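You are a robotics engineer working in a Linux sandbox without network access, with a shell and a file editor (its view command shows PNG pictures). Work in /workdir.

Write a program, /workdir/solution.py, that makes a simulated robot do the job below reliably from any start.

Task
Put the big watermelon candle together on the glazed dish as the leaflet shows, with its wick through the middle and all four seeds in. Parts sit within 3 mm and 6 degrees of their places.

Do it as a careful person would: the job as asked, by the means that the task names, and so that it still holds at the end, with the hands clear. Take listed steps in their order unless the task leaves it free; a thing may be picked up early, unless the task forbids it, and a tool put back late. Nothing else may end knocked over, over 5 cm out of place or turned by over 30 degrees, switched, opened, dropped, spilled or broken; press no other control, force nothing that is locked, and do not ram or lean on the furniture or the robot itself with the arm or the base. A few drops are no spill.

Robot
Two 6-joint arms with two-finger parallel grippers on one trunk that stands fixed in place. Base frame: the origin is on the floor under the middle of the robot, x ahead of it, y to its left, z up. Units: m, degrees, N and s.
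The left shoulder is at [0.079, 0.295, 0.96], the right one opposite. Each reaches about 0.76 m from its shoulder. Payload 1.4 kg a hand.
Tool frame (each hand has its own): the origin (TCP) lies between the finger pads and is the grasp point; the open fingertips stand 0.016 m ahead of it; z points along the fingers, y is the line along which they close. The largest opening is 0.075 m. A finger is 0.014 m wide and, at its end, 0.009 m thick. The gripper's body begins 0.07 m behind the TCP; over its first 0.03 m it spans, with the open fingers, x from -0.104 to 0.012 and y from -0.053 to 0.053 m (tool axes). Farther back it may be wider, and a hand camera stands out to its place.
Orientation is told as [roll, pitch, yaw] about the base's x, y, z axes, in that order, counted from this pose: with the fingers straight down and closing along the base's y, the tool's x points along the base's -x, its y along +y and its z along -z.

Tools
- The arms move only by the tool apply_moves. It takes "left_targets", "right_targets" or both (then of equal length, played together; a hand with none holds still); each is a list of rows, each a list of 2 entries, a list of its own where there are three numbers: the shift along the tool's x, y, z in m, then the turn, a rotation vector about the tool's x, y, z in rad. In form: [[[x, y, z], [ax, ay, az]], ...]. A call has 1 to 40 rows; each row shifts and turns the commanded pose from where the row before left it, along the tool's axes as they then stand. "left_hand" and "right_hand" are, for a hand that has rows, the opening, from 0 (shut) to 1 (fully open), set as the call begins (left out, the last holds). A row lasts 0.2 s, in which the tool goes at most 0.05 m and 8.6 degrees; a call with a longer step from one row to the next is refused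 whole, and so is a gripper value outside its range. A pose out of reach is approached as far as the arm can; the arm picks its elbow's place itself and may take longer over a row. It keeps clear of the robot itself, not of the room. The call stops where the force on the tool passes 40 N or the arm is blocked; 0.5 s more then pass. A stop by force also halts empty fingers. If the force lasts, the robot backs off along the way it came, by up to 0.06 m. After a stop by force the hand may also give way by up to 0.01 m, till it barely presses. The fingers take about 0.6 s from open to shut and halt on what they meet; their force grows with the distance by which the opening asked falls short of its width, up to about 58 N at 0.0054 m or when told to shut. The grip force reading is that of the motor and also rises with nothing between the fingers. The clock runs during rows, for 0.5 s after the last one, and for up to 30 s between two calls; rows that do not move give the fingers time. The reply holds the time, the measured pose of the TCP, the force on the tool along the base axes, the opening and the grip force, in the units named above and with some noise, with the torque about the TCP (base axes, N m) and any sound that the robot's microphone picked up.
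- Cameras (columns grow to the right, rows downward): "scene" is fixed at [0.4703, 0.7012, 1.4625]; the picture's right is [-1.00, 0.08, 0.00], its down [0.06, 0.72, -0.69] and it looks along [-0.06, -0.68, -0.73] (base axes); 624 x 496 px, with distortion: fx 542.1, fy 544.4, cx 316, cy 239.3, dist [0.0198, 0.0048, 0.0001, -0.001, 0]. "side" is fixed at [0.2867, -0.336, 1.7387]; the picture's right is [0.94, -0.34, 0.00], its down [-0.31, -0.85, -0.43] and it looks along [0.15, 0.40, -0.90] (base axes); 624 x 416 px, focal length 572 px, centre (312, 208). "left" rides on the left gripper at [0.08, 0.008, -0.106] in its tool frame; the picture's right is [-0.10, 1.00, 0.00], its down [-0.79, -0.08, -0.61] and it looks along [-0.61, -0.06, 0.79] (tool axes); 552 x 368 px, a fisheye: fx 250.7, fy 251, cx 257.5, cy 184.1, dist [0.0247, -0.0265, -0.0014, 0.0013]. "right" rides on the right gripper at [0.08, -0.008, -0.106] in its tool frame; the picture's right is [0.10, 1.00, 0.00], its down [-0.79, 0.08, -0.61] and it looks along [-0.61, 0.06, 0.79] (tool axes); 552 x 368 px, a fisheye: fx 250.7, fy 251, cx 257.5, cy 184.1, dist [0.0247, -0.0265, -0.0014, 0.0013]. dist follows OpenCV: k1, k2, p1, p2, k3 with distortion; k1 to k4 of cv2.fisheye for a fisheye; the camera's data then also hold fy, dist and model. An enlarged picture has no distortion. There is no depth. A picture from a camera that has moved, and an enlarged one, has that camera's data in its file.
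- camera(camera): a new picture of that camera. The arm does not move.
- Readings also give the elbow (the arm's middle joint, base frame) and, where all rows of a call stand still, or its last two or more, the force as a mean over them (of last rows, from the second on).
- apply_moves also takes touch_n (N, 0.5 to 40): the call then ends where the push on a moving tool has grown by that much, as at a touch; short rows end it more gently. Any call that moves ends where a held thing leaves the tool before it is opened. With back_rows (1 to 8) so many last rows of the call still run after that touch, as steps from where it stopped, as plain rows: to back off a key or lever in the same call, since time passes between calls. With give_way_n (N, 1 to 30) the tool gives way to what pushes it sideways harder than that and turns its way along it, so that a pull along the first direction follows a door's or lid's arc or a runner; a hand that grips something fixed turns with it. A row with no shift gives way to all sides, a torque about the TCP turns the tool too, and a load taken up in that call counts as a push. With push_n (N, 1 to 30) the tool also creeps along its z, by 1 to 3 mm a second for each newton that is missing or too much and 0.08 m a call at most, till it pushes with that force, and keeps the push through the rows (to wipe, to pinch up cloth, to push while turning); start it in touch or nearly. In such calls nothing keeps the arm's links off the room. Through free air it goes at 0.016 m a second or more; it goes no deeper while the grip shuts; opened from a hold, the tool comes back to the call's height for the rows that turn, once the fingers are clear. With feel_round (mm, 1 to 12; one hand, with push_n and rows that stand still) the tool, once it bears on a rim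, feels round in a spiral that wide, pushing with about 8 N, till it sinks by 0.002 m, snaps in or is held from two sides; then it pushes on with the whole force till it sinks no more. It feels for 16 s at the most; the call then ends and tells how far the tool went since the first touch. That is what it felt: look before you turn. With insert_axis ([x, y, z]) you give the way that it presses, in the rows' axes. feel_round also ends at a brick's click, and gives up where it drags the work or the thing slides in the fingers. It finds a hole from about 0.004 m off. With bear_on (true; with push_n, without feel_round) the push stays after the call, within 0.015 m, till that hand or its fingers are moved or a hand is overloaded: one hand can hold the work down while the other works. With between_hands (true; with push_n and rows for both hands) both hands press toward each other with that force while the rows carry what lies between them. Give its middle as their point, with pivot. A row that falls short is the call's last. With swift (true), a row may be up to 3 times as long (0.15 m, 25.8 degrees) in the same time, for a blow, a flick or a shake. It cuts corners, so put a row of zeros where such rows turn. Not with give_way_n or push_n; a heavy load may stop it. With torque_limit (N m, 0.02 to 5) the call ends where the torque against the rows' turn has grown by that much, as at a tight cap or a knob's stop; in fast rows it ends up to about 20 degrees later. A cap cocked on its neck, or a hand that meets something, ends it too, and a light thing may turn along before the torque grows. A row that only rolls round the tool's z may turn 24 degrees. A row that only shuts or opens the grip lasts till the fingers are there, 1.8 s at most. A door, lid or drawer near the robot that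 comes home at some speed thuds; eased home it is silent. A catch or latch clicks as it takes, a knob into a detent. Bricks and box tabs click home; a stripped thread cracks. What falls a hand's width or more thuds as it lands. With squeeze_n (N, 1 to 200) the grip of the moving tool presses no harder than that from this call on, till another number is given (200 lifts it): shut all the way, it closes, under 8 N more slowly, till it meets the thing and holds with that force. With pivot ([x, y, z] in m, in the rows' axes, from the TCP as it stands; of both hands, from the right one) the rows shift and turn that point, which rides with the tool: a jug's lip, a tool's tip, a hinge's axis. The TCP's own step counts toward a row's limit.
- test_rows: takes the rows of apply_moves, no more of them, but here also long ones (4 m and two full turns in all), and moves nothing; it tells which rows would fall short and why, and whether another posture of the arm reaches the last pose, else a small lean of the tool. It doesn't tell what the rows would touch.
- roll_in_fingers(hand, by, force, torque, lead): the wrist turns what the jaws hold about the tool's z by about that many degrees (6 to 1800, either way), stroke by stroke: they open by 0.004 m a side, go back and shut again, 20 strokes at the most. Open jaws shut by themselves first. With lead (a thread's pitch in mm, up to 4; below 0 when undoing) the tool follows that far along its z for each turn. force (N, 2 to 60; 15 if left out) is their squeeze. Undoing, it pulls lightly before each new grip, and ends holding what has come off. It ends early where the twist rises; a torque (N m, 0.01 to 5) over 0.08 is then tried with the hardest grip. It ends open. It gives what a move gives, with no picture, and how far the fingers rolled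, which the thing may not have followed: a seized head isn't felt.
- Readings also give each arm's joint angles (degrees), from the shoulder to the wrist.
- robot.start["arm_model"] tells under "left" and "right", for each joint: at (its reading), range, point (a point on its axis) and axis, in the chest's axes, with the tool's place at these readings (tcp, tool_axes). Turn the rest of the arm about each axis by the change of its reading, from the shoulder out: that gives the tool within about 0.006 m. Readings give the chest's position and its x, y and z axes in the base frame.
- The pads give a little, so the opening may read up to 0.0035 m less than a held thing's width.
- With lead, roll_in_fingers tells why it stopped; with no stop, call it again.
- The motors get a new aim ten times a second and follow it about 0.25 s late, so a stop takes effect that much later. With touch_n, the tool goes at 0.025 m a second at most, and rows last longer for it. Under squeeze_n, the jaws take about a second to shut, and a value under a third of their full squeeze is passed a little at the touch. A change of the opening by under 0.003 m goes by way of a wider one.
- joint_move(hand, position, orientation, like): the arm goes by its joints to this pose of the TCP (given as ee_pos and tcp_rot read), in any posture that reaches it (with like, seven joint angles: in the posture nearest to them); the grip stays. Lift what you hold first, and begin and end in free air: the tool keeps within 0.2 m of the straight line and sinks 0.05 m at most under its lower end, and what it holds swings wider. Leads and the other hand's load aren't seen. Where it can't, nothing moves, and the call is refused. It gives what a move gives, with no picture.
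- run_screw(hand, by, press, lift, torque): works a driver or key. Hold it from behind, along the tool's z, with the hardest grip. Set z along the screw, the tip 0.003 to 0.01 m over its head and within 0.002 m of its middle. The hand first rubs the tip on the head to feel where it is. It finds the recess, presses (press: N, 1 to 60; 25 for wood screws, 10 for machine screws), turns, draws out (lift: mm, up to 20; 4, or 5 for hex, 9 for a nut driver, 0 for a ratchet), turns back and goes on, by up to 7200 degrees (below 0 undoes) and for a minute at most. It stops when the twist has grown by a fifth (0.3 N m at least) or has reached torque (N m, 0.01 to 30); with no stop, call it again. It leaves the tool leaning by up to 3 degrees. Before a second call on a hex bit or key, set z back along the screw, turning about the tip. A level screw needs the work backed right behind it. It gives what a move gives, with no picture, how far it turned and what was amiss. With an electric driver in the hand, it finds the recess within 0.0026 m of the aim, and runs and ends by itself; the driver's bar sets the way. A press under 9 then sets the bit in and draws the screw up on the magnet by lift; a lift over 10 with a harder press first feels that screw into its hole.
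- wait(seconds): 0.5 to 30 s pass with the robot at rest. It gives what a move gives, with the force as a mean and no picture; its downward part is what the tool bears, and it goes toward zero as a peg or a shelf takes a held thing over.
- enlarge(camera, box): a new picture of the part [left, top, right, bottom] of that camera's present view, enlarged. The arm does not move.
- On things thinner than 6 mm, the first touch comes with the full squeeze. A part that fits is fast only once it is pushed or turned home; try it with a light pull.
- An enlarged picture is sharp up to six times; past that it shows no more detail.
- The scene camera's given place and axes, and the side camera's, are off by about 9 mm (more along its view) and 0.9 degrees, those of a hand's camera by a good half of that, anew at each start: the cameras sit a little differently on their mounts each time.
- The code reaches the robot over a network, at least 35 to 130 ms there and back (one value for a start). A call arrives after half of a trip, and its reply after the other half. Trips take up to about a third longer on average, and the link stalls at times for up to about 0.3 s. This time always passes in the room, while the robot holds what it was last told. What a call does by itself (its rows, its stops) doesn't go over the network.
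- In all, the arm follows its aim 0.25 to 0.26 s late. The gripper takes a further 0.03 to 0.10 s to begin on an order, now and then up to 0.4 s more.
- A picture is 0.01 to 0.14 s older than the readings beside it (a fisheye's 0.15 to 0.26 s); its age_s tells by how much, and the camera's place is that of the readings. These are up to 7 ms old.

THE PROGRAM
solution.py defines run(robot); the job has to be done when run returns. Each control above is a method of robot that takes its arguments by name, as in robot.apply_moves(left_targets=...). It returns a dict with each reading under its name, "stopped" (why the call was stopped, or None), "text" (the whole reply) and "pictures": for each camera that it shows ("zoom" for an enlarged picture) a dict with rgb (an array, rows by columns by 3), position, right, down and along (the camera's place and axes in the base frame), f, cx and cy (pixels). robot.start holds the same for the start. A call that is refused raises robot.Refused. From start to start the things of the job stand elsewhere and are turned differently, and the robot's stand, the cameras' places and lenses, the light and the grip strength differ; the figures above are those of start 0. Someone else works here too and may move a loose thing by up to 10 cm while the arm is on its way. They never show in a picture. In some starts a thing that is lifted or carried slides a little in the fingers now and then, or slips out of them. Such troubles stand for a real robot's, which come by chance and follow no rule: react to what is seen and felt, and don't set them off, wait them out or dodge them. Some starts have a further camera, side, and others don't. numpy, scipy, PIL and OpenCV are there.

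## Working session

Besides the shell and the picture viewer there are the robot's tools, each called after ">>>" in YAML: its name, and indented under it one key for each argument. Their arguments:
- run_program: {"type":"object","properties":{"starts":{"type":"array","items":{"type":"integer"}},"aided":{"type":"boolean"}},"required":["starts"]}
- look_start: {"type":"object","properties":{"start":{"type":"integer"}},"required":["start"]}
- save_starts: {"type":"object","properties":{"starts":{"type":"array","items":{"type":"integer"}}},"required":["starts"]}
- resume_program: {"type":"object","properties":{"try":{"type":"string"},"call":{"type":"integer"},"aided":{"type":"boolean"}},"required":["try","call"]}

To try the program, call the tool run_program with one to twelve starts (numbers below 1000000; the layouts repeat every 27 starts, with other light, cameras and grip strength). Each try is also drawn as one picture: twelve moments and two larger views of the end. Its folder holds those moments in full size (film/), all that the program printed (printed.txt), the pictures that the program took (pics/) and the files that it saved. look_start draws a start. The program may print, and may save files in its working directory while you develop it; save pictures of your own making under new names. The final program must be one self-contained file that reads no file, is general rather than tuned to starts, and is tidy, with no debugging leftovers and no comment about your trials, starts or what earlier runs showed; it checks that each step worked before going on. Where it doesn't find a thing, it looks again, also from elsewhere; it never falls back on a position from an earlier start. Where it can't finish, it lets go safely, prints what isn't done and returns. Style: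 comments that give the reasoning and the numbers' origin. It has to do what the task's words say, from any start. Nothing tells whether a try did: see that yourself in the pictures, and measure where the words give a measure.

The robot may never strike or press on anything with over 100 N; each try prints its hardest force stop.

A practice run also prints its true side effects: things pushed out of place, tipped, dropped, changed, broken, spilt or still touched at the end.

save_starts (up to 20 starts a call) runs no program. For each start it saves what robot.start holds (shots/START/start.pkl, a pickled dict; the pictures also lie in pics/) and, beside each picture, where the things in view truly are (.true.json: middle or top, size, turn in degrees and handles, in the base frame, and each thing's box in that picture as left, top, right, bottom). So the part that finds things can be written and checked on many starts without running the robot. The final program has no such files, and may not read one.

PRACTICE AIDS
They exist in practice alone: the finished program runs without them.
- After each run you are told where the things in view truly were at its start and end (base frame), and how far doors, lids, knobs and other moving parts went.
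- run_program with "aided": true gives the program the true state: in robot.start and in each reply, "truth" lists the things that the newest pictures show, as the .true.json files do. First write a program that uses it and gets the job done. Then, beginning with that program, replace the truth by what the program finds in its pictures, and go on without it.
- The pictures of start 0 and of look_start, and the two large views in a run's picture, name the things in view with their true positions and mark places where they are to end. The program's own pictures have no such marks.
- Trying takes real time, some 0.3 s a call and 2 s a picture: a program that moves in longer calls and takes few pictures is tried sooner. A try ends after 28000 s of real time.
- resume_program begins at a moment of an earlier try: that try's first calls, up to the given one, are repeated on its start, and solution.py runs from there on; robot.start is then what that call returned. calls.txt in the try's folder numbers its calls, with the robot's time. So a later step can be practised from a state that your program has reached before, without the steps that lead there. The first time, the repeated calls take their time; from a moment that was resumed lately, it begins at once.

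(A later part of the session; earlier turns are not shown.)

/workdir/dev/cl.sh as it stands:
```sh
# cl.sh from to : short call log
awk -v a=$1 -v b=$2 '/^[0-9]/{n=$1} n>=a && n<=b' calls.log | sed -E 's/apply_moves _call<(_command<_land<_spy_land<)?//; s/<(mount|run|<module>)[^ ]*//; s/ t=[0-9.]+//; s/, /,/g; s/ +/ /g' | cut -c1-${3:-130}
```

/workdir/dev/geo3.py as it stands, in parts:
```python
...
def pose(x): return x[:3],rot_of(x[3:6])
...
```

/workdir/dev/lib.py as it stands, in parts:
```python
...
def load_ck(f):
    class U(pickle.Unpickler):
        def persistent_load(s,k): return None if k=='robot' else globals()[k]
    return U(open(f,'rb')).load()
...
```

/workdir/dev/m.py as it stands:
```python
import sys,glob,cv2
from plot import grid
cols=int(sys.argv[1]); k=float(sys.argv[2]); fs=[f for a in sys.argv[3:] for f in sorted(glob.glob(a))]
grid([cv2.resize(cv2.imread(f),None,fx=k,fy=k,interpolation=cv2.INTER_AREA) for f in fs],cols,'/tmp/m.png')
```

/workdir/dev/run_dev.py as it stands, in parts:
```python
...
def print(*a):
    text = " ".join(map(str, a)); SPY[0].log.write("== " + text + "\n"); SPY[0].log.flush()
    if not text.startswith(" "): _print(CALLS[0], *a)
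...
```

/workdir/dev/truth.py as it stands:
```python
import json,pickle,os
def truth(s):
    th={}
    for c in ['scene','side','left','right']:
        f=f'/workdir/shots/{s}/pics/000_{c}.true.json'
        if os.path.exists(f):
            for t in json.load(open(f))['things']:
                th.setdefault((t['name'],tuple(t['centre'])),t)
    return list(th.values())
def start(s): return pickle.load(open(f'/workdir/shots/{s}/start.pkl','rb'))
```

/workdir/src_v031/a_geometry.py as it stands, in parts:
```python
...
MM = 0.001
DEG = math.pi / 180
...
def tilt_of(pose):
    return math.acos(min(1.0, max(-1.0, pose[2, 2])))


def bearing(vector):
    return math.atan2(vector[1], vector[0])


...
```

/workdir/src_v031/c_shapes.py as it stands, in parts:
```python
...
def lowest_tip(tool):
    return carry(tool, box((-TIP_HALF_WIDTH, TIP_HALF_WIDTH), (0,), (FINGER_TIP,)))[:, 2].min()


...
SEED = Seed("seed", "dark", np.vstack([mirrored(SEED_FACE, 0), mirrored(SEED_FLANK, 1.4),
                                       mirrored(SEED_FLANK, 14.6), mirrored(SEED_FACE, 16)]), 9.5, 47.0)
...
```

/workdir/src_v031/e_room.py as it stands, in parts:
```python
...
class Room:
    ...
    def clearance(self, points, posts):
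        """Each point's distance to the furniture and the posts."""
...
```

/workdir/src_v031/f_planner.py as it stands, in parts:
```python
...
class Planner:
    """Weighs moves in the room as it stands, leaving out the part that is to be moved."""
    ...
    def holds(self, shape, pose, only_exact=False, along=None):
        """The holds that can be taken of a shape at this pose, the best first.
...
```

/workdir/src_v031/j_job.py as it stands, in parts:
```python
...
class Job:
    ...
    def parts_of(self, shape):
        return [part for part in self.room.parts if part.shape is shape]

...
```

>>> run_program:
  starts: [36,41,49,50,53,42,52,38]
  aided: true

```text
start 36: the program ran to its end; ended at 1075 s after 427 calls; force stops 0; side effects: none; picture: runs/032_start36/film.png
truly, at the start (base frame, m): wax rind shell middle [0.535, 0.238, 0.761], turned -179.0 degrees; wax pith shell middle [0.396, 0.242, 0.763], turned 8.0 degrees; short wick middle [0.677, 0.081, 0.757], turned 174.0 degrees; wax melon heart middle [0.371, -0.153, 0.766], turned -64.0 degrees; wax seed middle [0.581, 0.066, 0.747], turned 89.0 degrees; wax seed middle [0.487, -0.175, 0.747], turned -153.0 degrees; wax seed middle [0.477, -0.241, 0.747], turned 71.0 degrees; wax seed middle [0.322, -0.327, 0.738], turned -108.0 degrees; glazed candle dish middle [0.435, 0.03, 0.749], turned -90.0 degrees; melon board middle [0.485, 0.03, 0.737], turned -90.0 degrees
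truly, at the end (base frame, m): wax rind shell middle [0.435, 0.029, 0.771], turned -179.0 degrees; wax pith shell middle [0.435, 0.029, 0.78], turned 25.0 degrees; short wick middle [0.435, 0.029, 0.796], turned 159.0 degrees; wax melon heart middle [0.435, 0.03, 0.789], turned 84.0 degrees; wax seed middle [0.449, 0.041, 0.817], turned 38.0 degrees; wax seed middle [0.42, 0.018, 0.817], turned -141.0 degrees; wax seed middle [0.446, 0.015, 0.817], turned -49.0 degrees; wax seed middle [0.423, 0.044, 0.817], turned 129.0 degrees
426 left: []

start 41: the program ran to its end; ended at 1035 s after 434 calls; force stops 0; side effects: none; picture: runs/032_start41/film.png
truly, at the start (base frame, m): wax rind shell middle [0.434, 0.28, 0.761], turned -23.0 degrees; wax pith shell middle [0.302, 0.221, 0.763], turned 1.0 degrees; short wick middle [0.53, 0.305, 0.773], turned -179.0 degrees; wax melon heart middle [0.374, -0.327, 0.755], turned -136.0 degrees; wax seed middle [0.382, 0.186, 0.747], turned 31.0 degrees; wax seed middle [0.429, -0.143, 0.747], turned 13.0 degrees; wax seed middle [0.523, -0.189, 0.747], turned 164.0 degrees; wax seed middle [0.494, -0.227, 0.747], turned -177.0 degrees; glazed candle dish middle [0.385, 0.08, 0.749], turned -90.0 degrees; melon board middle [0.435, 0.08, 0.737], turned -90.0 degrees
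truly, at the end (base frame, m): wax rind shell middle [0.385, 0.079, 0.771], turned -22.0 degrees; wax pith shell middle [0.385, 0.08, 0.78], turned 5.0 degrees; short wick middle [0.384, 0.08, 0.796], turned -63.0 degrees; wax melon heart middle [0.384, 0.08, 0.789], turned 103.0 degrees; wax seed middle [0.399, 0.071, 0.817], turned -31.0 degrees; wax seed middle [0.393, 0.096, 0.817], turned 58.0 degrees; wax seed middle [0.374, 0.065, 0.817], turned -122.0 degrees; wax seed middle [0.369, 0.091, 0.817], turned 149.0 degrees; glazed candle dish middle [0.385, 0.08, 0.749], turned -90.0 degrees; melon board middle [0.435, 0.08, 0.737], turned -90.0 degrees
150 DROP heart from dish [ -51.8 -376.6  101.3] in _land<_spy_land<glide<_travel<go
150 the heart slipped out of the fingers
290 the seed is not where it was seen
307 the seed is not where it was seen
384 the seed stops 7 mm short of its place
433 left: []
434 TRUE rind 1.0 z0 t0 | pith 0.0 z0 t0 | wick 1.0 z0 t0 | heart 1.0 z0 t0 | seed 1.7 z0 t0 y1 | seed 1.8 z0 t0 y0 | seed 1.4 z0 t0 y0 | seed 1.3 z0 t0 y1

start 49: the program ran to its end; ended at 1391 s after 553 calls; force stops 0; side effects: none; picture: runs/032_start49/film.png
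truly, at the start (base frame, m): wax rind shell middle [0.577, 0.239, 0.761], turned 126.0 degrees; wax pith shell middle [0.39, 0.292, 0.763], turned 95.0 degrees; short wick middle [0.67, 0.081, 0.773], turned -11.0 degrees; wax melon heart middle [0.519, -0.397, 0.757], turned -137.0 degrees; wax seed middle [0.704, 0.147, 0.733], turned 91.0 degrees; wax seed middle [0.395, -0.088, 0.747], turned 117.0 degrees; wax seed middle [0.417, -0.148, 0.747], turned 145.0 degrees; wax seed middle [0.599, -0.282, 0.747], turned 71.0 degrees; glazed candle dish middle [0.485, 0.03, 0.749], turned -90.0 degrees; melon board middle [0.535, 0.03, 0.737], turned -90.0 degrees
truly, at the end (base frame, m): wax rind shell middle [0.485, 0.031, 0.771], turned 124.0 degrees; wax pith shell middle [0.485, 0.031, 0.78], turned 159.0 degrees; short wick middle [0.485, 0.031, 0.796], turned -17.0 degrees; wax melon heart middle [0.486, 0.031, 0.789], turned -8.0 degrees; wax seed middle [0.497, 0.016, 0.817], turned -53.0 degrees; wax seed middle [0.475, 0.045, 0.817], turned 125.0 degrees; wax seed middle [0.471, 0.02, 0.817], turned -142.0 degrees; wax seed middle [0.5, 0.042, 0.817], turned 37.0 degrees
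263 the seed stops 5 mm short of its place
317 the seed has turned in the fingers
458 the left arm was stopped: stopped in row 2 (left hand): the held thing left the tool; the commanded pose is now the measured one
506 the seed has turned in the fingers
552 left: []

start 50: the program ran to its end; ended at 803 s after 340 calls; force stops 0; side effects: none; picture: runs/032_start50/film.png
truly, at the start (base frame, m): wax rind shell middle [0.395, 0.227, 0.761], turned -17.0 degrees; wax pith shell middle [0.337, 0.349, 0.763], turned -46.0 degrees; short wick middle [0.478, 0.262, 0.773], turned -109.0 degrees; wax melon heart middle [0.339, -0.25, 0.766], turned 64.0 degrees; wax seed middle [0.487, 0.034, 0.747], turned 63.0 degrees; wax seed middle [0.385, -0.115, 0.747], turned 0.0 degrees; wax seed middle [0.463, -0.16, 0.747], turned 14.0 degrees; wax seed middle [0.414, -0.317, 0.738], turned 41.0 degrees; glazed candle dish middle [0.385, 0.08, 0.749], turned -90.0 degrees; melon board middle [0.435, 0.08, 0.737], turned -90.0 degrees
truly, at the end (base frame, m): wax rind shell middle [0.385, 0.08, 0.771], turned -17.0 degrees; wax pith shell middle [0.385, 0.081, 0.78], turned -47.0 degrees; short wick middle [0.384, 0.08, 0.796], turned 20.0 degrees; wax melon heart middle [0.384, 0.081, 0.789], turned -102.0 degrees; wax seed middle [0.374, 0.096, 0.817], turned 123.0 degrees; wax seed middle [0.369, 0.071, 0.817], turned -147.0 degrees; wax seed middle [0.394, 0.066, 0.817], turned -57.0 degrees; wax seed middle [0.4, 0.091, 0.817], turned 34.0 degrees; glazed candle dish middle [0.385, 0.08, 0.749], turned -90.0 degrees; melon board middle [0.435, 0.08, 0.737], turned -90.0 degrees
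82 the pith is no longer where it was
339 left: []
340 TRUE rind 0.0 z0 t0 | pith 1.0 z0 t0 | wick 1.0 z0 t0 | heart 1.4 z0 t0 | seed 1.2 z0 t0 y0 | seed 1.2 z0 t0 y0 | seed 1.7 z0 t0 y0 | seed 1.1 z0 t0 y1

start 53: the program ran to its end; ended at 984 s after 408 calls; force stops 0; side effects: none; picture: runs/032_start53/film.png
truly, at the start (base frame, m): wax rind shell middle [0.483, 0.289, 0.761], turned -74.0 degrees; wax pith shell middle [0.373, 0.406, 0.763], turned -163.0 degrees; short wick middle [0.612, 0.096, 0.773], turned 124.0 degrees; wax melon heart middle [0.581, -0.069, 0.766], turned -114.0 degrees; wax seed middle [0.644, 0.09, 0.738], turned 86.0 degrees; wax seed middle [0.459, 0.007, 0.747], turned 94.0 degrees; wax seed middle [0.479, -0.126, 0.747], turned -84.0 degrees; wax seed middle [0.521, -0.196, 0.747], turned 102.0 degrees; glazed candle dish middle [0.435, 0.13, 0.749], turned -90.0 degrees; melon board middle [0.485, 0.13, 0.737], turned -90.0 degrees
truly, at the end (base frame, m): wax rind shell middle [0.436, 0.131, 0.771], turned 0.0 degrees; wax pith shell middle [0.436, 0.131, 0.78], turned -162.0 degrees; short wick middle [0.436, 0.13, 0.796], turned 124.0 degrees; wax melon heart middle [0.436, 0.13, 0.789], turned -80.0 degrees; wax seed middle [0.451, 0.12, 0.817], turned -37.0 degrees; wax seed middle [0.421, 0.14, 0.817], turned 144.0 degrees; wax seed middle [0.446, 0.144, 0.817], turned 55.0 degrees; wax seed middle [0.425, 0.115, 0.817], turned -127.0 degrees; glazed candle dish middle [0.435, 0.13, 0.749], turned -90.0 degrees; melon board middle [0.485, 0.13, 0.737], turned -90.0 degrees
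330 the fingers shut to 0.0 mm on the seed
407 left: []
408 TRUE rind 1.4 z0 t0 | pith 1.4 z0 t0 | wick 1.0 z0 t0 | heart 1.0 z0 t0 | seed 1.1 z0 t0 y-2 | seed 1.2 z0 t0 y-1 | seed 1.1 z0 t0 y0 | seed 0.5 z0 t0 y-2

start 42: the program ran to its end; ended at 783 s after 334 calls; force stops 0; side effects: none; picture: runs/032_start42/film.png
truly, at the start (base frame, m): wax rind shell middle [0.563, 0.073, 0.761], turned 178.0 degrees; wax pith shell middle [0.327, 0.265, 0.763], turned 81.0 degrees; short wick middle [0.438, 0.262, 0.773], turned -10.0 degrees; wax melon heart middle [0.529, -0.243, 0.766], turned 40.0 degrees; wax seed middle [0.339, 0.147, 0.747], turned 59.0 degrees; wax seed middle [0.385, -0.165, 0.747], turned 0.0 degrees; wax seed middle [0.385, -0.21, 0.747], turned 0.0 degrees; wax seed middle [0.449, -0.232, 0.747], turned -18.0 degrees; glazed candle dish middle [0.385, 0.03, 0.749], turned -90.0 degrees; melon board middle [0.435, 0.03, 0.737], turned -90.0 degrees
truly, at the end (base frame, m): wax rind shell middle [0.385, 0.03, 0.771], turned 178.0 degrees; wax pith shell middle [0.384, 0.029, 0.78], turned 80.0 degrees; short wick middle [0.384, 0.03, 0.796], turned -18.0 degrees; wax melon heart middle [0.384, 0.03, 0.789], turned 91.0 degrees; wax seed middle [0.396, 0.043, 0.817], turned 42.0 degrees; wax seed middle [0.371, 0.017, 0.817], turned -135.0 degrees; wax seed middle [0.396, 0.017, 0.817], turned -45.0 degrees; wax seed middle [0.37, 0.043, 0.817], turned 137.0 degrees; glazed candle dish middle [0.385, 0.03, 0.749], turned -90.0 degrees
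333 left: []
334 TRUE rind 0.0 z0 t0 | pith 1.4 z0 t0 | wick 1.0 z0 t0 | heart 1.0 z0 t0 | seed 1.8 z0 t0 y-4 | seed 1.3 z0 t0 y-1 | seed 2.2 z0 t0 y-1 | seed 1.8 z0 t0 y1

start 52: the program ran to its end; ended at 932 s after 394 calls; force stops 0; side effects: none; picture: runs/032_start52/film.png
truly, at the start (base frame, m): wax rind shell middle [0.623, 0.232, 0.761], turned -173.0 degrees; wax pith shell middle [0.431, 0.315, 0.763], turned 14.0 degrees; short wick middle [0.43, -0.113, 0.773], turned 123.0 degrees; wax melon heart middle [0.677, -0.085, 0.766], turned -179.0 degrees; wax seed middle [0.382, -0.084, 0.747], turned -129.0 degrees; wax seed middle [0.485, -0.165, 0.747], turned 0.0 degrees; wax seed middle [0.462, -0.2, 0.747], turned 116.0 degrees; wax seed middle [0.564, -0.315, 0.747], turned -47.0 degrees; glazed candle dish middle [0.485, 0.03, 0.749], turned -90.0 degrees; melon board middle [0.535, 0.03, 0.737], turned -90.0 degrees
truly, at the end (base frame, m): wax rind shell middle [0.485, 0.03, 0.771], turned 90.0 degrees; wax pith shell middle [0.485, 0.03, 0.78], turned -16.0 degrees; short wick middle [0.485, 0.031, 0.796], turned 12.0 degrees; wax melon heart middle [0.485, 0.031, 0.789], turned 179.0 degrees; wax seed middle [0.472, 0.044, 0.817], turned 134.0 degrees; wax seed middle [0.497, 0.018, 0.817], turned -47.0 degrees; wax seed middle [0.471, 0.018, 0.817], turned -137.0 degrees; wax seed middle [0.498, 0.044, 0.817], turned 44.0 degrees
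66 DROP rind from dish [107.6 132.9  49.5] in _land<_spy_land<glide<_travel<go
66 the rind slipped out of the fingers
393 left: []

start 38: the program ran to its end; ended at 1608 s after 541 calls; force stops 0; side effects: none; picture: runs/032_start38/film.png
truly, at the start (base frame, m): wax rind shell middle [0.534, 0.21, 0.761], turned 87.0 degrees; wax pith shell middle [0.481, 0.312, 0.763], turned -87.0 degrees; short wick middle [0.389, 0.214, 0.773], turned 86.0 degrees; wax melon heart middle [0.325, -0.174, 0.766], turned -66.0 degrees; wax seed middle [0.6, -0.084, 0.738], turned -130.0 degrees; wax seed middle [0.49, -0.172, 0.747], turned 122.0 degrees; wax seed middle [0.46, -0.213, 0.747], turned -19.0 degrees; wax seed middle [0.487, -0.333, 0.738], turned -147.0 degrees; glazed candle dish middle [0.385, 0.03, 0.749], turned -90.0 degrees; melon board middle [0.435, 0.03, 0.737], turned -90.0 degrees
truly, at the end (base frame, m): wax rind shell middle [0.385, 0.03, 0.771], turned 88.0 degrees; wax pith shell middle [0.386, 0.03, 0.78], turned -80.0 degrees; short wick middle [0.386, 0.03, 0.796], turned 81.0 degrees; wax melon heart middle [0.386, 0.03, 0.789], turned 82.0 degrees; wax seed middle [0.4, 0.04, 0.817], turned 36.0 degrees; wax seed middle [0.372, 0.019, 0.817], turned -143.0 degrees; wax seed middle [0.375, 0.044, 0.817], turned 129.0 degrees; wax seed middle [0.397, 0.014, 0.817], turned -54.0 degrees; glazed candle dish middle [0.385, 0.03, 0.749], turned -90.0 degrees
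255 the seed is not where it was seen
313 the right arm does not come to its aim
328 the right arm does not come to its aim
343 the right arm does not come to its aim
358 the right arm does not come to its aim
373 the right arm does not come to its aim
388 the right arm does not come to its aim
403 the right arm does not come to its aim
420 the right arm does not come to its aim
435 the right arm does not come to its aim
450 the right arm does not come to its aim
465 the right arm does not come to its aim
540 left: []
541 TRUE rind 0.0 z0 t0 | pith 1.0 z0 t0 | wick 1.0 z0 t0 | heart 1.0 z0 t0 | seed 1.1 z0 t0 y-1 | seed 1.7 z0 t0 y0 | seed 1.2 z0 t0 y2 | seed 1.7 z0 t0 y-1
```

```bash
cd /workdir/runs/032_start38; sh ../../dev/cl.sh 298 330 170; grep -n "^== " calls.log | sed -n '20,80p' | cut -c1-120; grep -v _best_guess fits.log | awk '$1>"0295" && $1<"0345"' | cut -c1-170
```

```text
298 open_to<withdraw<let_go<put<move_one right n=3 p=[0.393,0.021,0.8369] F=[-1.4,-1.1,-0.6] w=0.0161 g=0.1 
299 step<rise right n=13 p=[0.3933,0.021,0.8594] F=[1.1,1.7,0.2] w=0.0161 g=0.0 
 turn 0.0 -2.6 0.0 1.4 0.0 0.0 miss -0.02 -0.28 -0.16 0.08 -0.01 0.02 mm [0.8 0.6 2.8]
300 enlarge zoom<check_seats<move_one<_spy_move<advance<_spy_advance 
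== seed ('0.89',array([-0.8,-0.1, 0. ,-0.1, 0.1,-1.4]))
== move seed
301 joint_move take_aim<take<move_one<_spy_move<advance<_spy_advance 
302 open_to<take<move_one<_spy_move<advance right n=3 p=[0.393,0.0209,0.8591] F=[0.6,-0.2,-0.3] w=0.027 g=0.1 
303 glide<_travel right n=12 p=[0.3261,-0.0416,0.858] F=[-0.8,-0.4,-0.1] w=0.027 g=0.0 
 turn 0.6 -19.7 31.8 -12.1 0.0 -0.7 miss -0.07 -0.27 0.50 -0.51 0.13 -0.11 mm [-0.3 -0.4 -0.4]
304 glide<_travel right n=30 p=[0.5816,-0.0806,0.7964] F=[1.4,0.7,0.4] w=0.027 g=0.0 
 turn -20.3 24.5 -13.4 -51.5 -27.0 -99.4 miss 0.17 0.07 0.11 0.39 0.01 -0.15 mm [-2.6 0.8 -2.3]
305 glide<_travel right n=7 p=[0.5844,-0.0815,0.785] F=[0.8,-0.3,-0.2] w=0.027 g=0.0 
 turn -0.2 1.8 0.3 -2.7 -0.0 0.1 miss -0.02 -0.11 -0.20 0.36 0.02 0.21 mm [ 0.3 -0.1 1.3]
306 camera look<look<_close_in<take<move_one<_spy_move 
307 step<settle right n=14 p=[0.5865,-0.0805,0.7624] F=[-0.9,-0.1,0.4] w=0.027 g=0.1 
 turn 0.0 3.7 0.0 -3.5 0.0 0.0 miss 0.01 -0.32 0.03 -0.43 -0.04 -0.03 mm [2.2 1. 4. ]
308 step<settle right n=11 p=[0.5873,-0.0804,0.7621] F=[2.7,1.6,-0.3] w=0.027 g=0.0 
 turn 0.0 0.0 1.2 -1.4 0.0 0.0 miss -0.03 -0.02 -0.41 -0.34 0.03 -0.00 mm [3.5 1.4 3.5]
309 step<settle right n=14 p=[0.587,-0.0815,0.7617] F=[-0.3,0.2,-1.2] w=0.027 g=0.0 
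 turn 0.0 0.0 0.0 1.4 0.7 -0.7 miss -0.01 0.00 0.01 -1.20 -0.50 0.21 mm [4.1 0.1 3.1]
310 step<settle right n=13 p=[0.5872,-0.0819,0.7618] F=[1.2,0.1,0.0] w=0.027 g=0.1 
 turn 0.0 0.0 0.0 1.2 0.7 -0.7 miss -0.06 -0.03 0.02 -1.18 -0.44 0.26 mm [ 4.2 -0.3 3.3]
311 step<settle right n=14 p=[0.5869,-0.0814,0.7618] F=[-1.5,-0.4,-1.6] w=0.027 g=0.1 
 turn 0.0 0.0 0.0 1.2 0.7 -0.7 miss 0.03 -0.01 -0.02 -1.10 -0.56 0.19 mm [3.9 0.3 3.2]
312 step<settle right n=13 p=[0.5871,-0.082,0.7617] F=[-1.3,-0.4,-0.6] w=0.027 g=0.2 
 turn 0.0 0.0 0.0 1.2 0.7 -0.7 miss -0.10 -0.00 -0.03 -1.10 -0.42 0.23 mm [ 4.3 -0.6 3.1]
313 step<settle right n=13 p=[0.5869,-0.0812,0.7618] F=[-0.2,-0.1,-0.9] w=0.027 g=0.1 
 turn 0.0 0.0 0.0 1.1 0.7 -0.7 miss 0.05 -0.01 -0.01 -1.11 -0.61 -0.07 mm [3.8 0.6 3.2]
== the right arm does not come to its aim
314 joint_move take_aim<recover<advance<_spy_advance<build 
315 joint_move take_aim<recover<advance<_spy_advance<build 
316 open_to<withdraw<recover<advance<_spy_advance right n=3 p=[0.5872,-0.0813,0.7621] F=[0.7,-0.4,0.0] w=0.0362 g=0.2 
317 step<rise right n=14 p=[0.5883,-0.0801,0.7867] F=[2.2,0.5,-1.2] w=0.0362 g=0.0 
 turn 0.0 -3.0 0.0 3.1 0.0 0.0 miss 0.05 -0.22 -0.07 -0.23 0.03 -0.01 mm [1.4 1.4 3.1]
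== move seed
318 joint_move take_aim<take<move_one<_spy_move<advance<_spy_advance 
319 open_to<take<move_one<_spy_move<advance right n=3 p=[0.5877,-0.0802,0.786] F=[-0.3,0.8,-0.3] w=0.027 g=0.0 
320 glide<_travel right n=7 p=[0.5831,-0.0807,0.7818] F=[0.2,-0.5,-0.2] w=0.027 g=0.1 
 turn 0.0 0.1 -0.7 2.3 0.1 0.0 miss 0.08 0.14 0.16 -0.24 0.13 0.20 mm [-0.9 0.7 -1.7]
321 camera look<look<_close_in<take<move_one<_spy_move 
322 step<settle right n=17 p=[0.5861,-0.0802,0.7623] F=[-0.5,-0.4,0.0] w=0.027 g=0.0 
 turn 0.0 3.3 0.0 -3.5 -0.7 -0.7 miss 0.01 -0.32 0.12 -0.55 -0.09 -0.04 mm [2.1 0.8 3.8]
323 step<settle right n=11 p=[0.5872,-0.0804,0.7618] F=[0.0,-0.3,0.1] w=0.027 g=0.1 
 turn 0.0 0.0 1.1 -1.2 0.0 0.0 miss -0.07 0.02 -0.23 -0.71 0.00 -0.01 mm [3.7 1. 3. ]
324 step<settle right n=14 p=[0.5872,-0.0813,0.7616] F=[0.2,-0.5,-0.6] w=0.027 g=0.1 
 turn 0.0 0.0 0.0 1.3 0.7 0.7 miss -0.04 0.00 -0.01 -1.19 -0.37 0.03 mm [4.1 0.4 3.2]
325 step<settle right n=14 p=[0.5871,-0.0811,0.7617] F=[0.3,-0.4,0.4] w=0.027 g=0.1 
 turn 0.0 0.0 0.0 1.2 0.7 0.0 miss 0.00 -0.02 -0.02 -1.11 -0.42 -0.01 mm [3.9 0.6 3.3]
326 step<settle right n=14 p=[0.587,-0.0809,0.7617] F=[0.4,0.3,0.3] w=0.027 g=0.1 
 turn 0.0 0.0 0.0 1.2 0.7 0.0 miss 0.01 -0.00 -0.01 -1.17 -0.39 0.02 mm [3.9 0.8 3.2]
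327 step<settle right n=14 p=[0.587,-0.0814,0.7617] F=[-1.2,-0.7,0.0] w=0.027 g=0.1 
 turn 0.0 0.0 0.0 1.2 0.7 0.0 miss -0.07 -0.02 -0.01 -1.09 -0.33 -0.03 mm [4. 0.1 3.2]
328 step<settle right n=13 p=[0.5869,-0.0812,0.7618] F=[-0.2,-0.1,-0.2] w=0.027 g=0.0 
 turn 0.0 0.0 0.0 1.2 0.7 0.0 miss -0.00 -0.01 -0.05 -1.06 -0.40 -0.00 mm [3.9 0.6 3.2]
== the right arm does not come to its aim
329 joint_move take_aim<recover<advance<_spy_advance<build 
330 joint_move take_aim<recover<advance<_spy_advance<build 
406:==   seed ('0.66', array([ -0.5,  -0.3,   0. ,   0. ,  -0. , -12.9]))
414:==   seed ('0.70', array([-0.1,  0.4,  0. , -0. ,  0. ,  3.8]))
415:== move seed
424:== the seed is not where it was seen
455:== move seed
488:==   short 0.8 [-1.2 -0.8  0.8 -1.3  1.  -1.8]
493:==   seed ('0.89', array([-0.8, -0.1,  0. , -0.1,  0.1, -1.4]))
494:== move seed
518:== the right arm does not come to its aim
524:== move seed
544:== the right arm does not come to its aim
550:== move seed
570:== the right arm does not come to its aim
576:== move seed
596:== the right arm does not come to its aim
602:== move seed
622:== the right arm does not come to its aim
628:== move seed
648:== the right arm does not come to its aim
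654:== move seed
674:== the right arm does not come to its aim
680:== move seed
704:== the right arm does not come to its aim
710:== move seed
730:== the right arm does not come to its aim
736:== move seed
756:== the right arm does not come to its aim
762:== move seed
782:== the right arm does not come to its aim
788:== move seed
839:== move seed
878:==   short -0.1 [-1.2 -1.1 -0.1 -0.7  1.2 -1.1]
883:==   seed ('0.75', array([ 0.1, -0.4, -0. , -0. ,  0. ,  0.1]))
891:==   heart ('0.99', array([ 0. , -0.3,  0.1,  0.1, -0.2,  0.3]))
896:==   wick ('1.00', array([-0.4,  0.1,  0. ,  0.1, -0.1,  0. ]))
897:==   seed ('0.97', array([ 1. ,  0.3,  0.1, -0.2,  0. ,  0.2]))
898:==   seed ('1.00', array([ 0.4, -0.1, -0. , -0.2,  0.1,  2.3]))
899:==   seed ('0.89', array([-0.3, -0.6,  0. , -0.1, -0.1, -0.1]))
900:==   seed ('0.73', array([ -0. ,   0. ,   0.1,  -0.3,  -0. , -11.7]))
905:==   seed None
910:==   seed ('0.96', array([-0.2, -0.2,  0.1, -0.2, -0. , -0.6]))
913:== left: []
915:== TRUE rind 0.0 z0 t0 | pith 1.0 z0 t0 | wick 1.0 z0 t0 | heart 1.0 z0 t0 | seed 1.1 z0 t0 y-1 | seed 1.7 z0 t0 y0 
0300_0924_dish_seated_fit check_seats sup 1.00 n 6 moved [-0.2  1.4  0.1  0.   0.  -0. ] at [382.4  37.6 739.1]
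0300_0925_heart_seated_fit check_seats sup 0.94 n 96 moved [ 0.6 -1.5  0.   0.1 -0.1 -1.3] at [384.4  35.4 761.9]
0300_0926_seed_seated_fit check_seats sup 0.89 n 72 moved [-0.8 -0.1  0.  -0.1  0.1 -1.4] at [394.5  20.6 809. ]
0306_0927__take_bearings look sup 0.77 n 69 moved [-0.2 -0.  -0.4  0.   0.  -0. ] at [450.7 -89.6 792.3]
0321_0928__take_bearings look sup 0.86 n 69 moved [ 0.1 -0.   0.3 -0.  -0.   0. ] at [450.6 -89.6 790.1]
0336_0929__take_bearings look sup 0.91 n 69 moved [ 0.1 -0.   0.3 -0.  -0.   0. ] at [449.6 -90.3 790.3]
```

```bash
cd /workdir/runs/032_start38; sh ../../dev/cl.sh 466 500 150 | grep -v "^ turn"; ls ck_* | tr '\n' ' '; cat ../../dev/lib.py | head -60; cat ../../dev/q3.py
```

```text
466 joint_move take_aim<recover<advance<_spy_advance<build 
467 joint_move take_aim<recover<advance<_spy_advance<build 
468 open_to<withdraw<recover<advance<_spy_advance right n=3 p=[0.5869,-0.0814,0.7622] F=[0.4,1.2,-0.2] w=0.0361 g=0.0 
469 step<rise right n=14 p=[0.5877,-0.0816,0.7846] F=[1.7,0.9,-0.1] w=0.0361 g=0.0 
== move seed
470 joint_move take_aim<take<move_one<_spy_move<advance<_spy_advance 
471 open_to<take<move_one<_spy_move<advance right n=3 p=[0.5871,-0.0817,0.7844] F=[-0.6,-0.8,0.9] w=0.0269 g=0.0 
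472 glide<_travel right n=7 p=[0.5848,-0.0806,0.7863] F=[0.8,0.7,0.3] w=0.0269 g=0.0 
473 camera look<look<_close_in<take<move_one<_spy_move 
474 step<settle right n=14 p=[0.5863,-0.0798,0.7626] F=[0.6,0.6,-0.5] w=0.0269 g=0.1 
475 step<settle right n=12 p=[0.5864,-0.0803,0.7625] F=[1.0,0.4,-0.6] w=0.0269 g=0.1 
476 step<settle right n=12 p=[0.586,-0.0794,0.7623] F=[0.0,-0.1,-0.7] w=0.0269 g=0.0 
477 step<settle right n=14 p=[0.5868,-0.081,0.7623] F=[-2.0,-0.1,-0.4] w=0.0269 g=0.0 
478 step<settle right n=14 p=[0.5867,-0.081,0.7623] F=[-0.3,0.8,-0.4] w=0.0269 g=0.0 
479 step<settle right n=13 p=[0.5863,-0.0802,0.7623] F=[-0.1,-1.5,-0.9] w=0.0269 g=0.4 
480 step<settle right n=12 p=[0.5865,-0.0804,0.7621] F=[2.0,-0.1,-0.9] w=0.0269 g=0.0 
481 sink<sink_till_borne right n=9 p=[0.5869,-0.0801,0.7617] F=[0.6,0.0,0.3] w=0.0269 g=0.1 
482 open_to<take<move_one<_spy_move<advance right n=3 p=[0.5873,-0.0809,0.7617] F=[0.6,0.4,-0.1] w=0.0073 g=38.4 
483 step<rise right n=13 p=[0.5886,-0.0812,0.7818] F=[-2.8,0.2,-1.6] w=0.0073 g=37.8 
484 glide<_travel right n=8 p=[0.5886,-0.0795,0.8128] F=[-0.6,-0.8,-0.3] w=0.0073 g=37.6 
485 glide<_travel right n=18 p=[0.4404,-0.2753,0.804] F=[0.3,-0.9,-0.6] w=0.0073 g=38.3 
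486 glide<_travel right n=8 p=[0.4396,-0.2754,0.7752] F=[-0.3,-0.3,-0.4] w=0.0073 g=37.9 
487 step<reaches right n=12 p=[0.4404,-0.2751,0.765] F=[-0.4,0.4,-0.3] w=0.0073 g=38.5 
488 sink<sink_till_borne right n=10 p=[0.437,-0.2755,0.7588] F=[-0.1,-0.3,0.2] w=0.0073 g=37.7 
489 sink<sink_till_borne right n=10 p=[0.4369,-0.2757,0.7584] F=[-1.8,0.5,2.3] w=0.0073 g=38.2 
490 open_to<withdraw<let_go<put_down<move_one right n=3 p=[0.4361,-0.2763,0.7583] F=[-2.3,-1.9,2.5] w=0.0159 g=0.2 
491 step<rise right n=15 p=[0.4366,-0.2763,0.7862] F=[1.6,-0.1,-0.7] w=0.0159 g=0.1 
492 open_to<views<examine<bring_map_up_to_date<advance right n=3 p=[0.4365,-0.2766,0.7862] F=[2.3,1.2,0.5] w=0.0751 g=0.1 
493 glide<_travel right n=7 p=[0.4372,-0.2762,0.8018] F=[-1.4,-0.4,-0.8] w=0.0751 g=0.1 
494 glide<_travel right n=15 p=[0.4444,-0.2792,0.8147] F=[1.0,0.4,-0.3] w=0.0751 g=0.0 
495 camera look<look<examine<bring_map_up_to_date<advance<_spy_advance 
496 enlarge zoom<examine<bring_map_up_to_date<advance<_spy_advance<build 
497 glide<_travel right n=23 p=[0.4411,-0.2766,0.8123] F=[1.8,0.2,0.3] w=0.0751 g=0.0 
498 camera look<look<examine<bring_map_up_to_date<advance<_spy_advance 
499 enlarge zoom<examine<bring_map_up_to_date<advance<_spy_advance<build 
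== move seed
500 joint_move take_aim<take<move_one<_spy_move<advance<_spy_advance 
ck_0051.pkl ck_0078.pkl ck_0104.pkl ck_0132.pkl ck_0163.pkl ck_0219.pkl ck_0249.pkl ck_0255.pkl ck_0300.pkl ck_0313.pkl ck_0328.pkl ck_0343.pkl ck_0358.pkl ck_0373.pkl ck_0388.pkl ck_0403.pkl ck_0420.pkl ck_0435.pkl ck_0450.pkl ck_0465.pkl ck_0491.pkl ck_0525.pkl ck_0539.pkl import glob,pickle,sys
for f in sorted(glob.glob('/workdir/src/[a-y]_*.py')): exec(compile(open(f).read(),f,'exec'))
from plot import grid,panel
from truth import truth
np.set_printoptions(precision=2,suppress=True,linewidth=200)
U6=np.array([MM]*3+[DEG]*3)
def show(pic,items=(),k=1.0,text='',gain=110,mask=True):
    im=np.clip(pic.colours[...,::-1]*gain,0,255).astype(np.uint8).copy()
    if mask: im[(cv2.dilate(pic.hidden,np.ones((3,3)))>0)&(pic.hidden==0)]=(0,255,255)
    im=cv2.resize(im,None,fx=k,fy=k,interpolation=cv2.INTER_CUBIC if k>1 else cv2.INTER_AREA)
    for edges,pose in items:
        for e in edges(carry(inverse(pose),pic.eye)):
            uv=pic.pixels(carry(pose,e.points))
            if len(uv):
                for u in uv[pic.sees(uv)]*k: im[max(0,int(u[1]-.5)):int(u[1]+1.5),max(0,int(u[0]-.5)):int(u[0]+1.5)]=(255,0,255)
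    cv2.putText(im,text,(4,14),0,.45,(255,255,255),1); return im
def unpack(d):
    p=Picture.__new__(Picture); p.__dict__.update(d); p.colours=cv2.imdecode(d['colours'],-1).astype(np.float32)/100; p.hidden=cv2.imdecode(d['hidden'],-1); g=p.colours[...,1]; p.burnt=cv2.imdecode(d['burnt'],-1) if 'burnt' in d else (g>.96*g.max()).astype(np.uint8); return p
def pack(p): return dict(p.__dict__, colours=cv2.imencode(".png", np.clip(p.colours * 100 + .5, 0, 255).astype(np.uint8))[1], hidden=cv2.imencode(".png", p.hidden)[1], burnt=cv2.imencode(".png", p.burnt)[1])
SH={'rind':RIND,'pith':PITH,'heart':HEART,'wick':WICK,'seed':SEED,'dish':DISH}
def load_survey(f):
    S=pickle.load(open(f,'rb')); T=list({(t['name'],tuple(t['centre'])):t for t in S['truth']}.values())
    d=S['board']+DISH_ON_BOARD-[t['centre'] for t in T if 'dish' in t['name']][0]; d[2]=0
    return [unpack(p) for p in S['pics']],Room(S['board']),T,d
def load_fit(f):
    F=pickle.load(open(f,'rb')); F['pics']=[unpack(p) for p in F['pics']]; return F
def load_ck(f):
    class U(pickle.Unpickler):
        def persistent_load(s,k): return None if k=='robot' else globals()[k]
    return U(open(f,'rb')).load()
def agree(pic,edges,pose,k=1.5,text='',gain=130):
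    """green: agreeing, red: not, with the found place in blue"""
    im=show(pic,(),k,text,gain); scale=pic.scale_at(pose[:3,3]); px=max(2.5,.55*MM*scale)
    for e in edges(carry(inverse(pose),pic.eye)):
        if not len(e.points): continue
        pts,n,pl,fd=find_edges(pic,pose,e,px); uv=pic.pixels(carry(pose,pts))
        for u,nn,p,f in zip(uv,n,pl,fd):
            ok=f and abs((p-u)@nn)<.48*px
            cv2.circle(im,tuple((u*k).astype(int).tolist()),1,(0,255,0) if ok else (0,0,255),-1)
            if f and not ok: cv2.circle(im,tuple((p*k).astype(int).tolist()),1,(255,0,0),-1)
    return im
from lib import *
np.set_printoptions(precision=1)
for R in sorted(glob.glob(sys.argv[1])):
    print(R); last=None; dish0=None
    for f in sorted(glob.glob(R+'/ck_*.pkl')):
        try: job,n,T=load_ck(f)
        except Exception as e: print(e); break
        if not T: continue
        d=[t['centre'] for t in T if 'dish' in t['name']]
        if d: dish0=np.array(d[0])
        if dish0 is None: continue
        s=''
        for k,sh in (('rind',RIND),('pith',PITH),('heart',HEART)):
            p=job.parts_of(sh)
            if p and p[0].base:
                t=[t['centre'] for t in T if k in t['name']]
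                s+=f" | {k} est {(p[0].pose[:2,3]-job.room.dish.pose[:2,3])/MM} true {(np.array(t[0])-dish0)[:2]/MM if t else None}"
        if s: print('  ',n,len(job.placed()),'dish',dish0[:2] if d else '-',s.replace('. ','.0').replace('  ',' '))
```

```bash
cd /workdir/dev; cat > /tmp/t1.py <<'EOF'
import sys; sys.path.insert(0,'/workdir/dev')
from lib import *
job,n,T=load_ck('/workdir/runs/032_start38/ck_0300.pkl')
print('board',job.room.board, 'dish', job.room.dish.pose[:3,3])
for t in T:
    if 'seed' in t['name'] or 'dish' in t['name']: print(t['name'],t['centre'],t['yaw'],t['tilt'])
seed=[s for s in job.parts_of(SEED) if s.base is None][0]
print(seed.pose[:3,3]-job.room.board, bearing(seed.pose[:,0])/DEG, tilt_of(seed.pose)/DEG)
P=Planner(job.room,job.arms,seed)
for h in P.holds(SEED,seed.pose)[:25]:
    tool=seed.pose@h.grip
    print(h.arm.hand,h.style,h.exact,f'cost {h.cost:.1f} w {h.width/MM:.1f} op {h.opening/MM:.1f} tip z {lowest_tip(tool):.4f} clear {P.clearance(h.arm,tool,h.opening)/MM:.1f} closing {bearing(tool[:,1])/DEG:.0f} z', tool[:3,2], 'x', tool[:3,0])
EOF
OMP_NUM_THREADS=1 python3 /tmp/t1.py; python3 m.py 3 1 '../runs/032_start38/pics/*306*' '../runs/032_start38/film/*' >/dev/null 2>&1; ls ../runs/032_start38/pics | sed -n '1,400p' | awk 'NR%1==0' | grep -v json | tail -30 | tr '\n' ' '
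```

```text
board [0.43 0.04 0.74] dish [0.38 0.04 0.74]
wax seed [0.6, -0.084, 0.738] -130.0 0
wax seed [0.372, 0.019, 0.817] -143.0 0
wax seed [0.376, 0.045, 0.817] 129.0 0
wax seed [0.397, 0.015, 0.817] -54.0 0
glazed candle dish [0.385, 0.03, 0.749] -90.0 0
[ 0.16 -0.12 -0.  ] 117.54326810806118 90.10848043730778
right None False cost 10.9 w 11.0 op 27.0 tip z 0.7305 clear -0.0 closing 90 z [ 0.71  0.   -0.71] x [-0.71 -0.   -0.71]
367_right.png 383_right.png 400_right.png 416_right.png 432_right.png 448_right.png 466_right.png 482_right.png 497_right.png 513_right.png 529_right.png 552_right.png 553_zoom.png 555_right.png 556_zoom.png 561_right.png 562_zoom.png 564_zoom.png 567_zoom.png 572_zoom.png 583_zoom.png 587_right.png 588_zoom.png 590_right.png 591_zoom.png 593_right.png 594_zoom.png 596_right.png 597_zoom.png 599_scene.png 
```

```bash
cd /workdir/runs/032_start38; ls fit_*seed_recognise.jpg; python3 ../../dev/m.py 3 0.7 'fit_01[6-9]*seed_recognise.jpg' 'fit_02*seed_recognise.jpg'; grep -n "examine" calls.log | cut -c1-100 | head -30
```

```text
fit_0169_0207_seed_recognise.jpg
fit_0172_0328_seed_recognise.jpg
fit_0175_0449_seed_recognise.jpg
fit_0180_0630_seed_recognise.jpg
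fit_0263_0730_seed_recognise.jpg
fit_0266_0791_seed_recognise.jpg
fit_0277_0916_seed_recognise.jpg
fit_0496_1059_seed_recognise.jpg
fit_0499_1132_seed_recognise.jpg
166:105 apply_moves _call<open_to<views<examine<bring_map_up_to_date<advance left n=3 t=239.7 p=[0.3
171:108 camera look<look<examine<bring_map_up_to_date<advance<_spy_advance 
172:109 enlarge zoom<examine<bring_map_up_to_date<advance<_spy_advance<build 
268:164 apply_moves _call<open_to<views<examine<bring_map_up_to_date<advance right n=3 t=369.6 p=[0.
275:168 camera look<look<examine<bring_map_up_to_date<advance<_spy_advance 
276:169 enlarge zoom<examine<bring_map_up_to_date<advance<_spy_advance<build 
279:171 camera look<look<examine<bring_map_up_to_date<advance<_spy_advance 
280:172 enlarge zoom<examine<bring_map_up_to_date<advance<_spy_advance<build 
283:174 camera look<look<examine<bring_map_up_to_date<advance<_spy_advance 
284:175 enlarge zoom<examine<bring_map_up_to_date<advance<_spy_advance<build 
291:179 camera look<look<examine<bring_map_up_to_date<advance<_spy_advance 
292:180 enlarge zoom<examine<bring_map_up_to_date<advance<_spy_advance<build 
428:259 apply_moves _call<open_to<views<examine<bring_map_up_to_date<advance right n=3 t=610.7 p=[0.
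433:262 camera look<look<examine<bring_map_up_to_date<advance<_spy_advance 
434:263 enlarge zoom<examine<bring_map_up_to_date<advance<_spy_advance<build 
437:265 camera look<look<examine<bring_map_up_to_date<advance<_spy_advance 
438:266 enlarge zoom<examine<bring_map_up_to_date<advance<_spy_advance<build 
453:276 camera look<look<examine<search<bring_map_up_to_date<advance 
454:277 enlarge zoom<examine<search<bring_map_up_to_date<advance<_spy_advance 
828:492 apply_moves _call<open_to<views<examine<bring_map_up_to_date<advance right n=3 t=1487.7 p=[0
833:495 camera look<look<examine<bring_map_up_to_date<advance<_spy_advance 
834:496 enlarge zoom<examine<bring_map_up_to_date<advance<_spy_advance<build 
837:498 camera look<look<examine<bring_map_up_to_date<advance<_spy_advance 
838:499 enlarge zoom<examine<bring_map_up_to_date<advance<_spy_advance<build 
```

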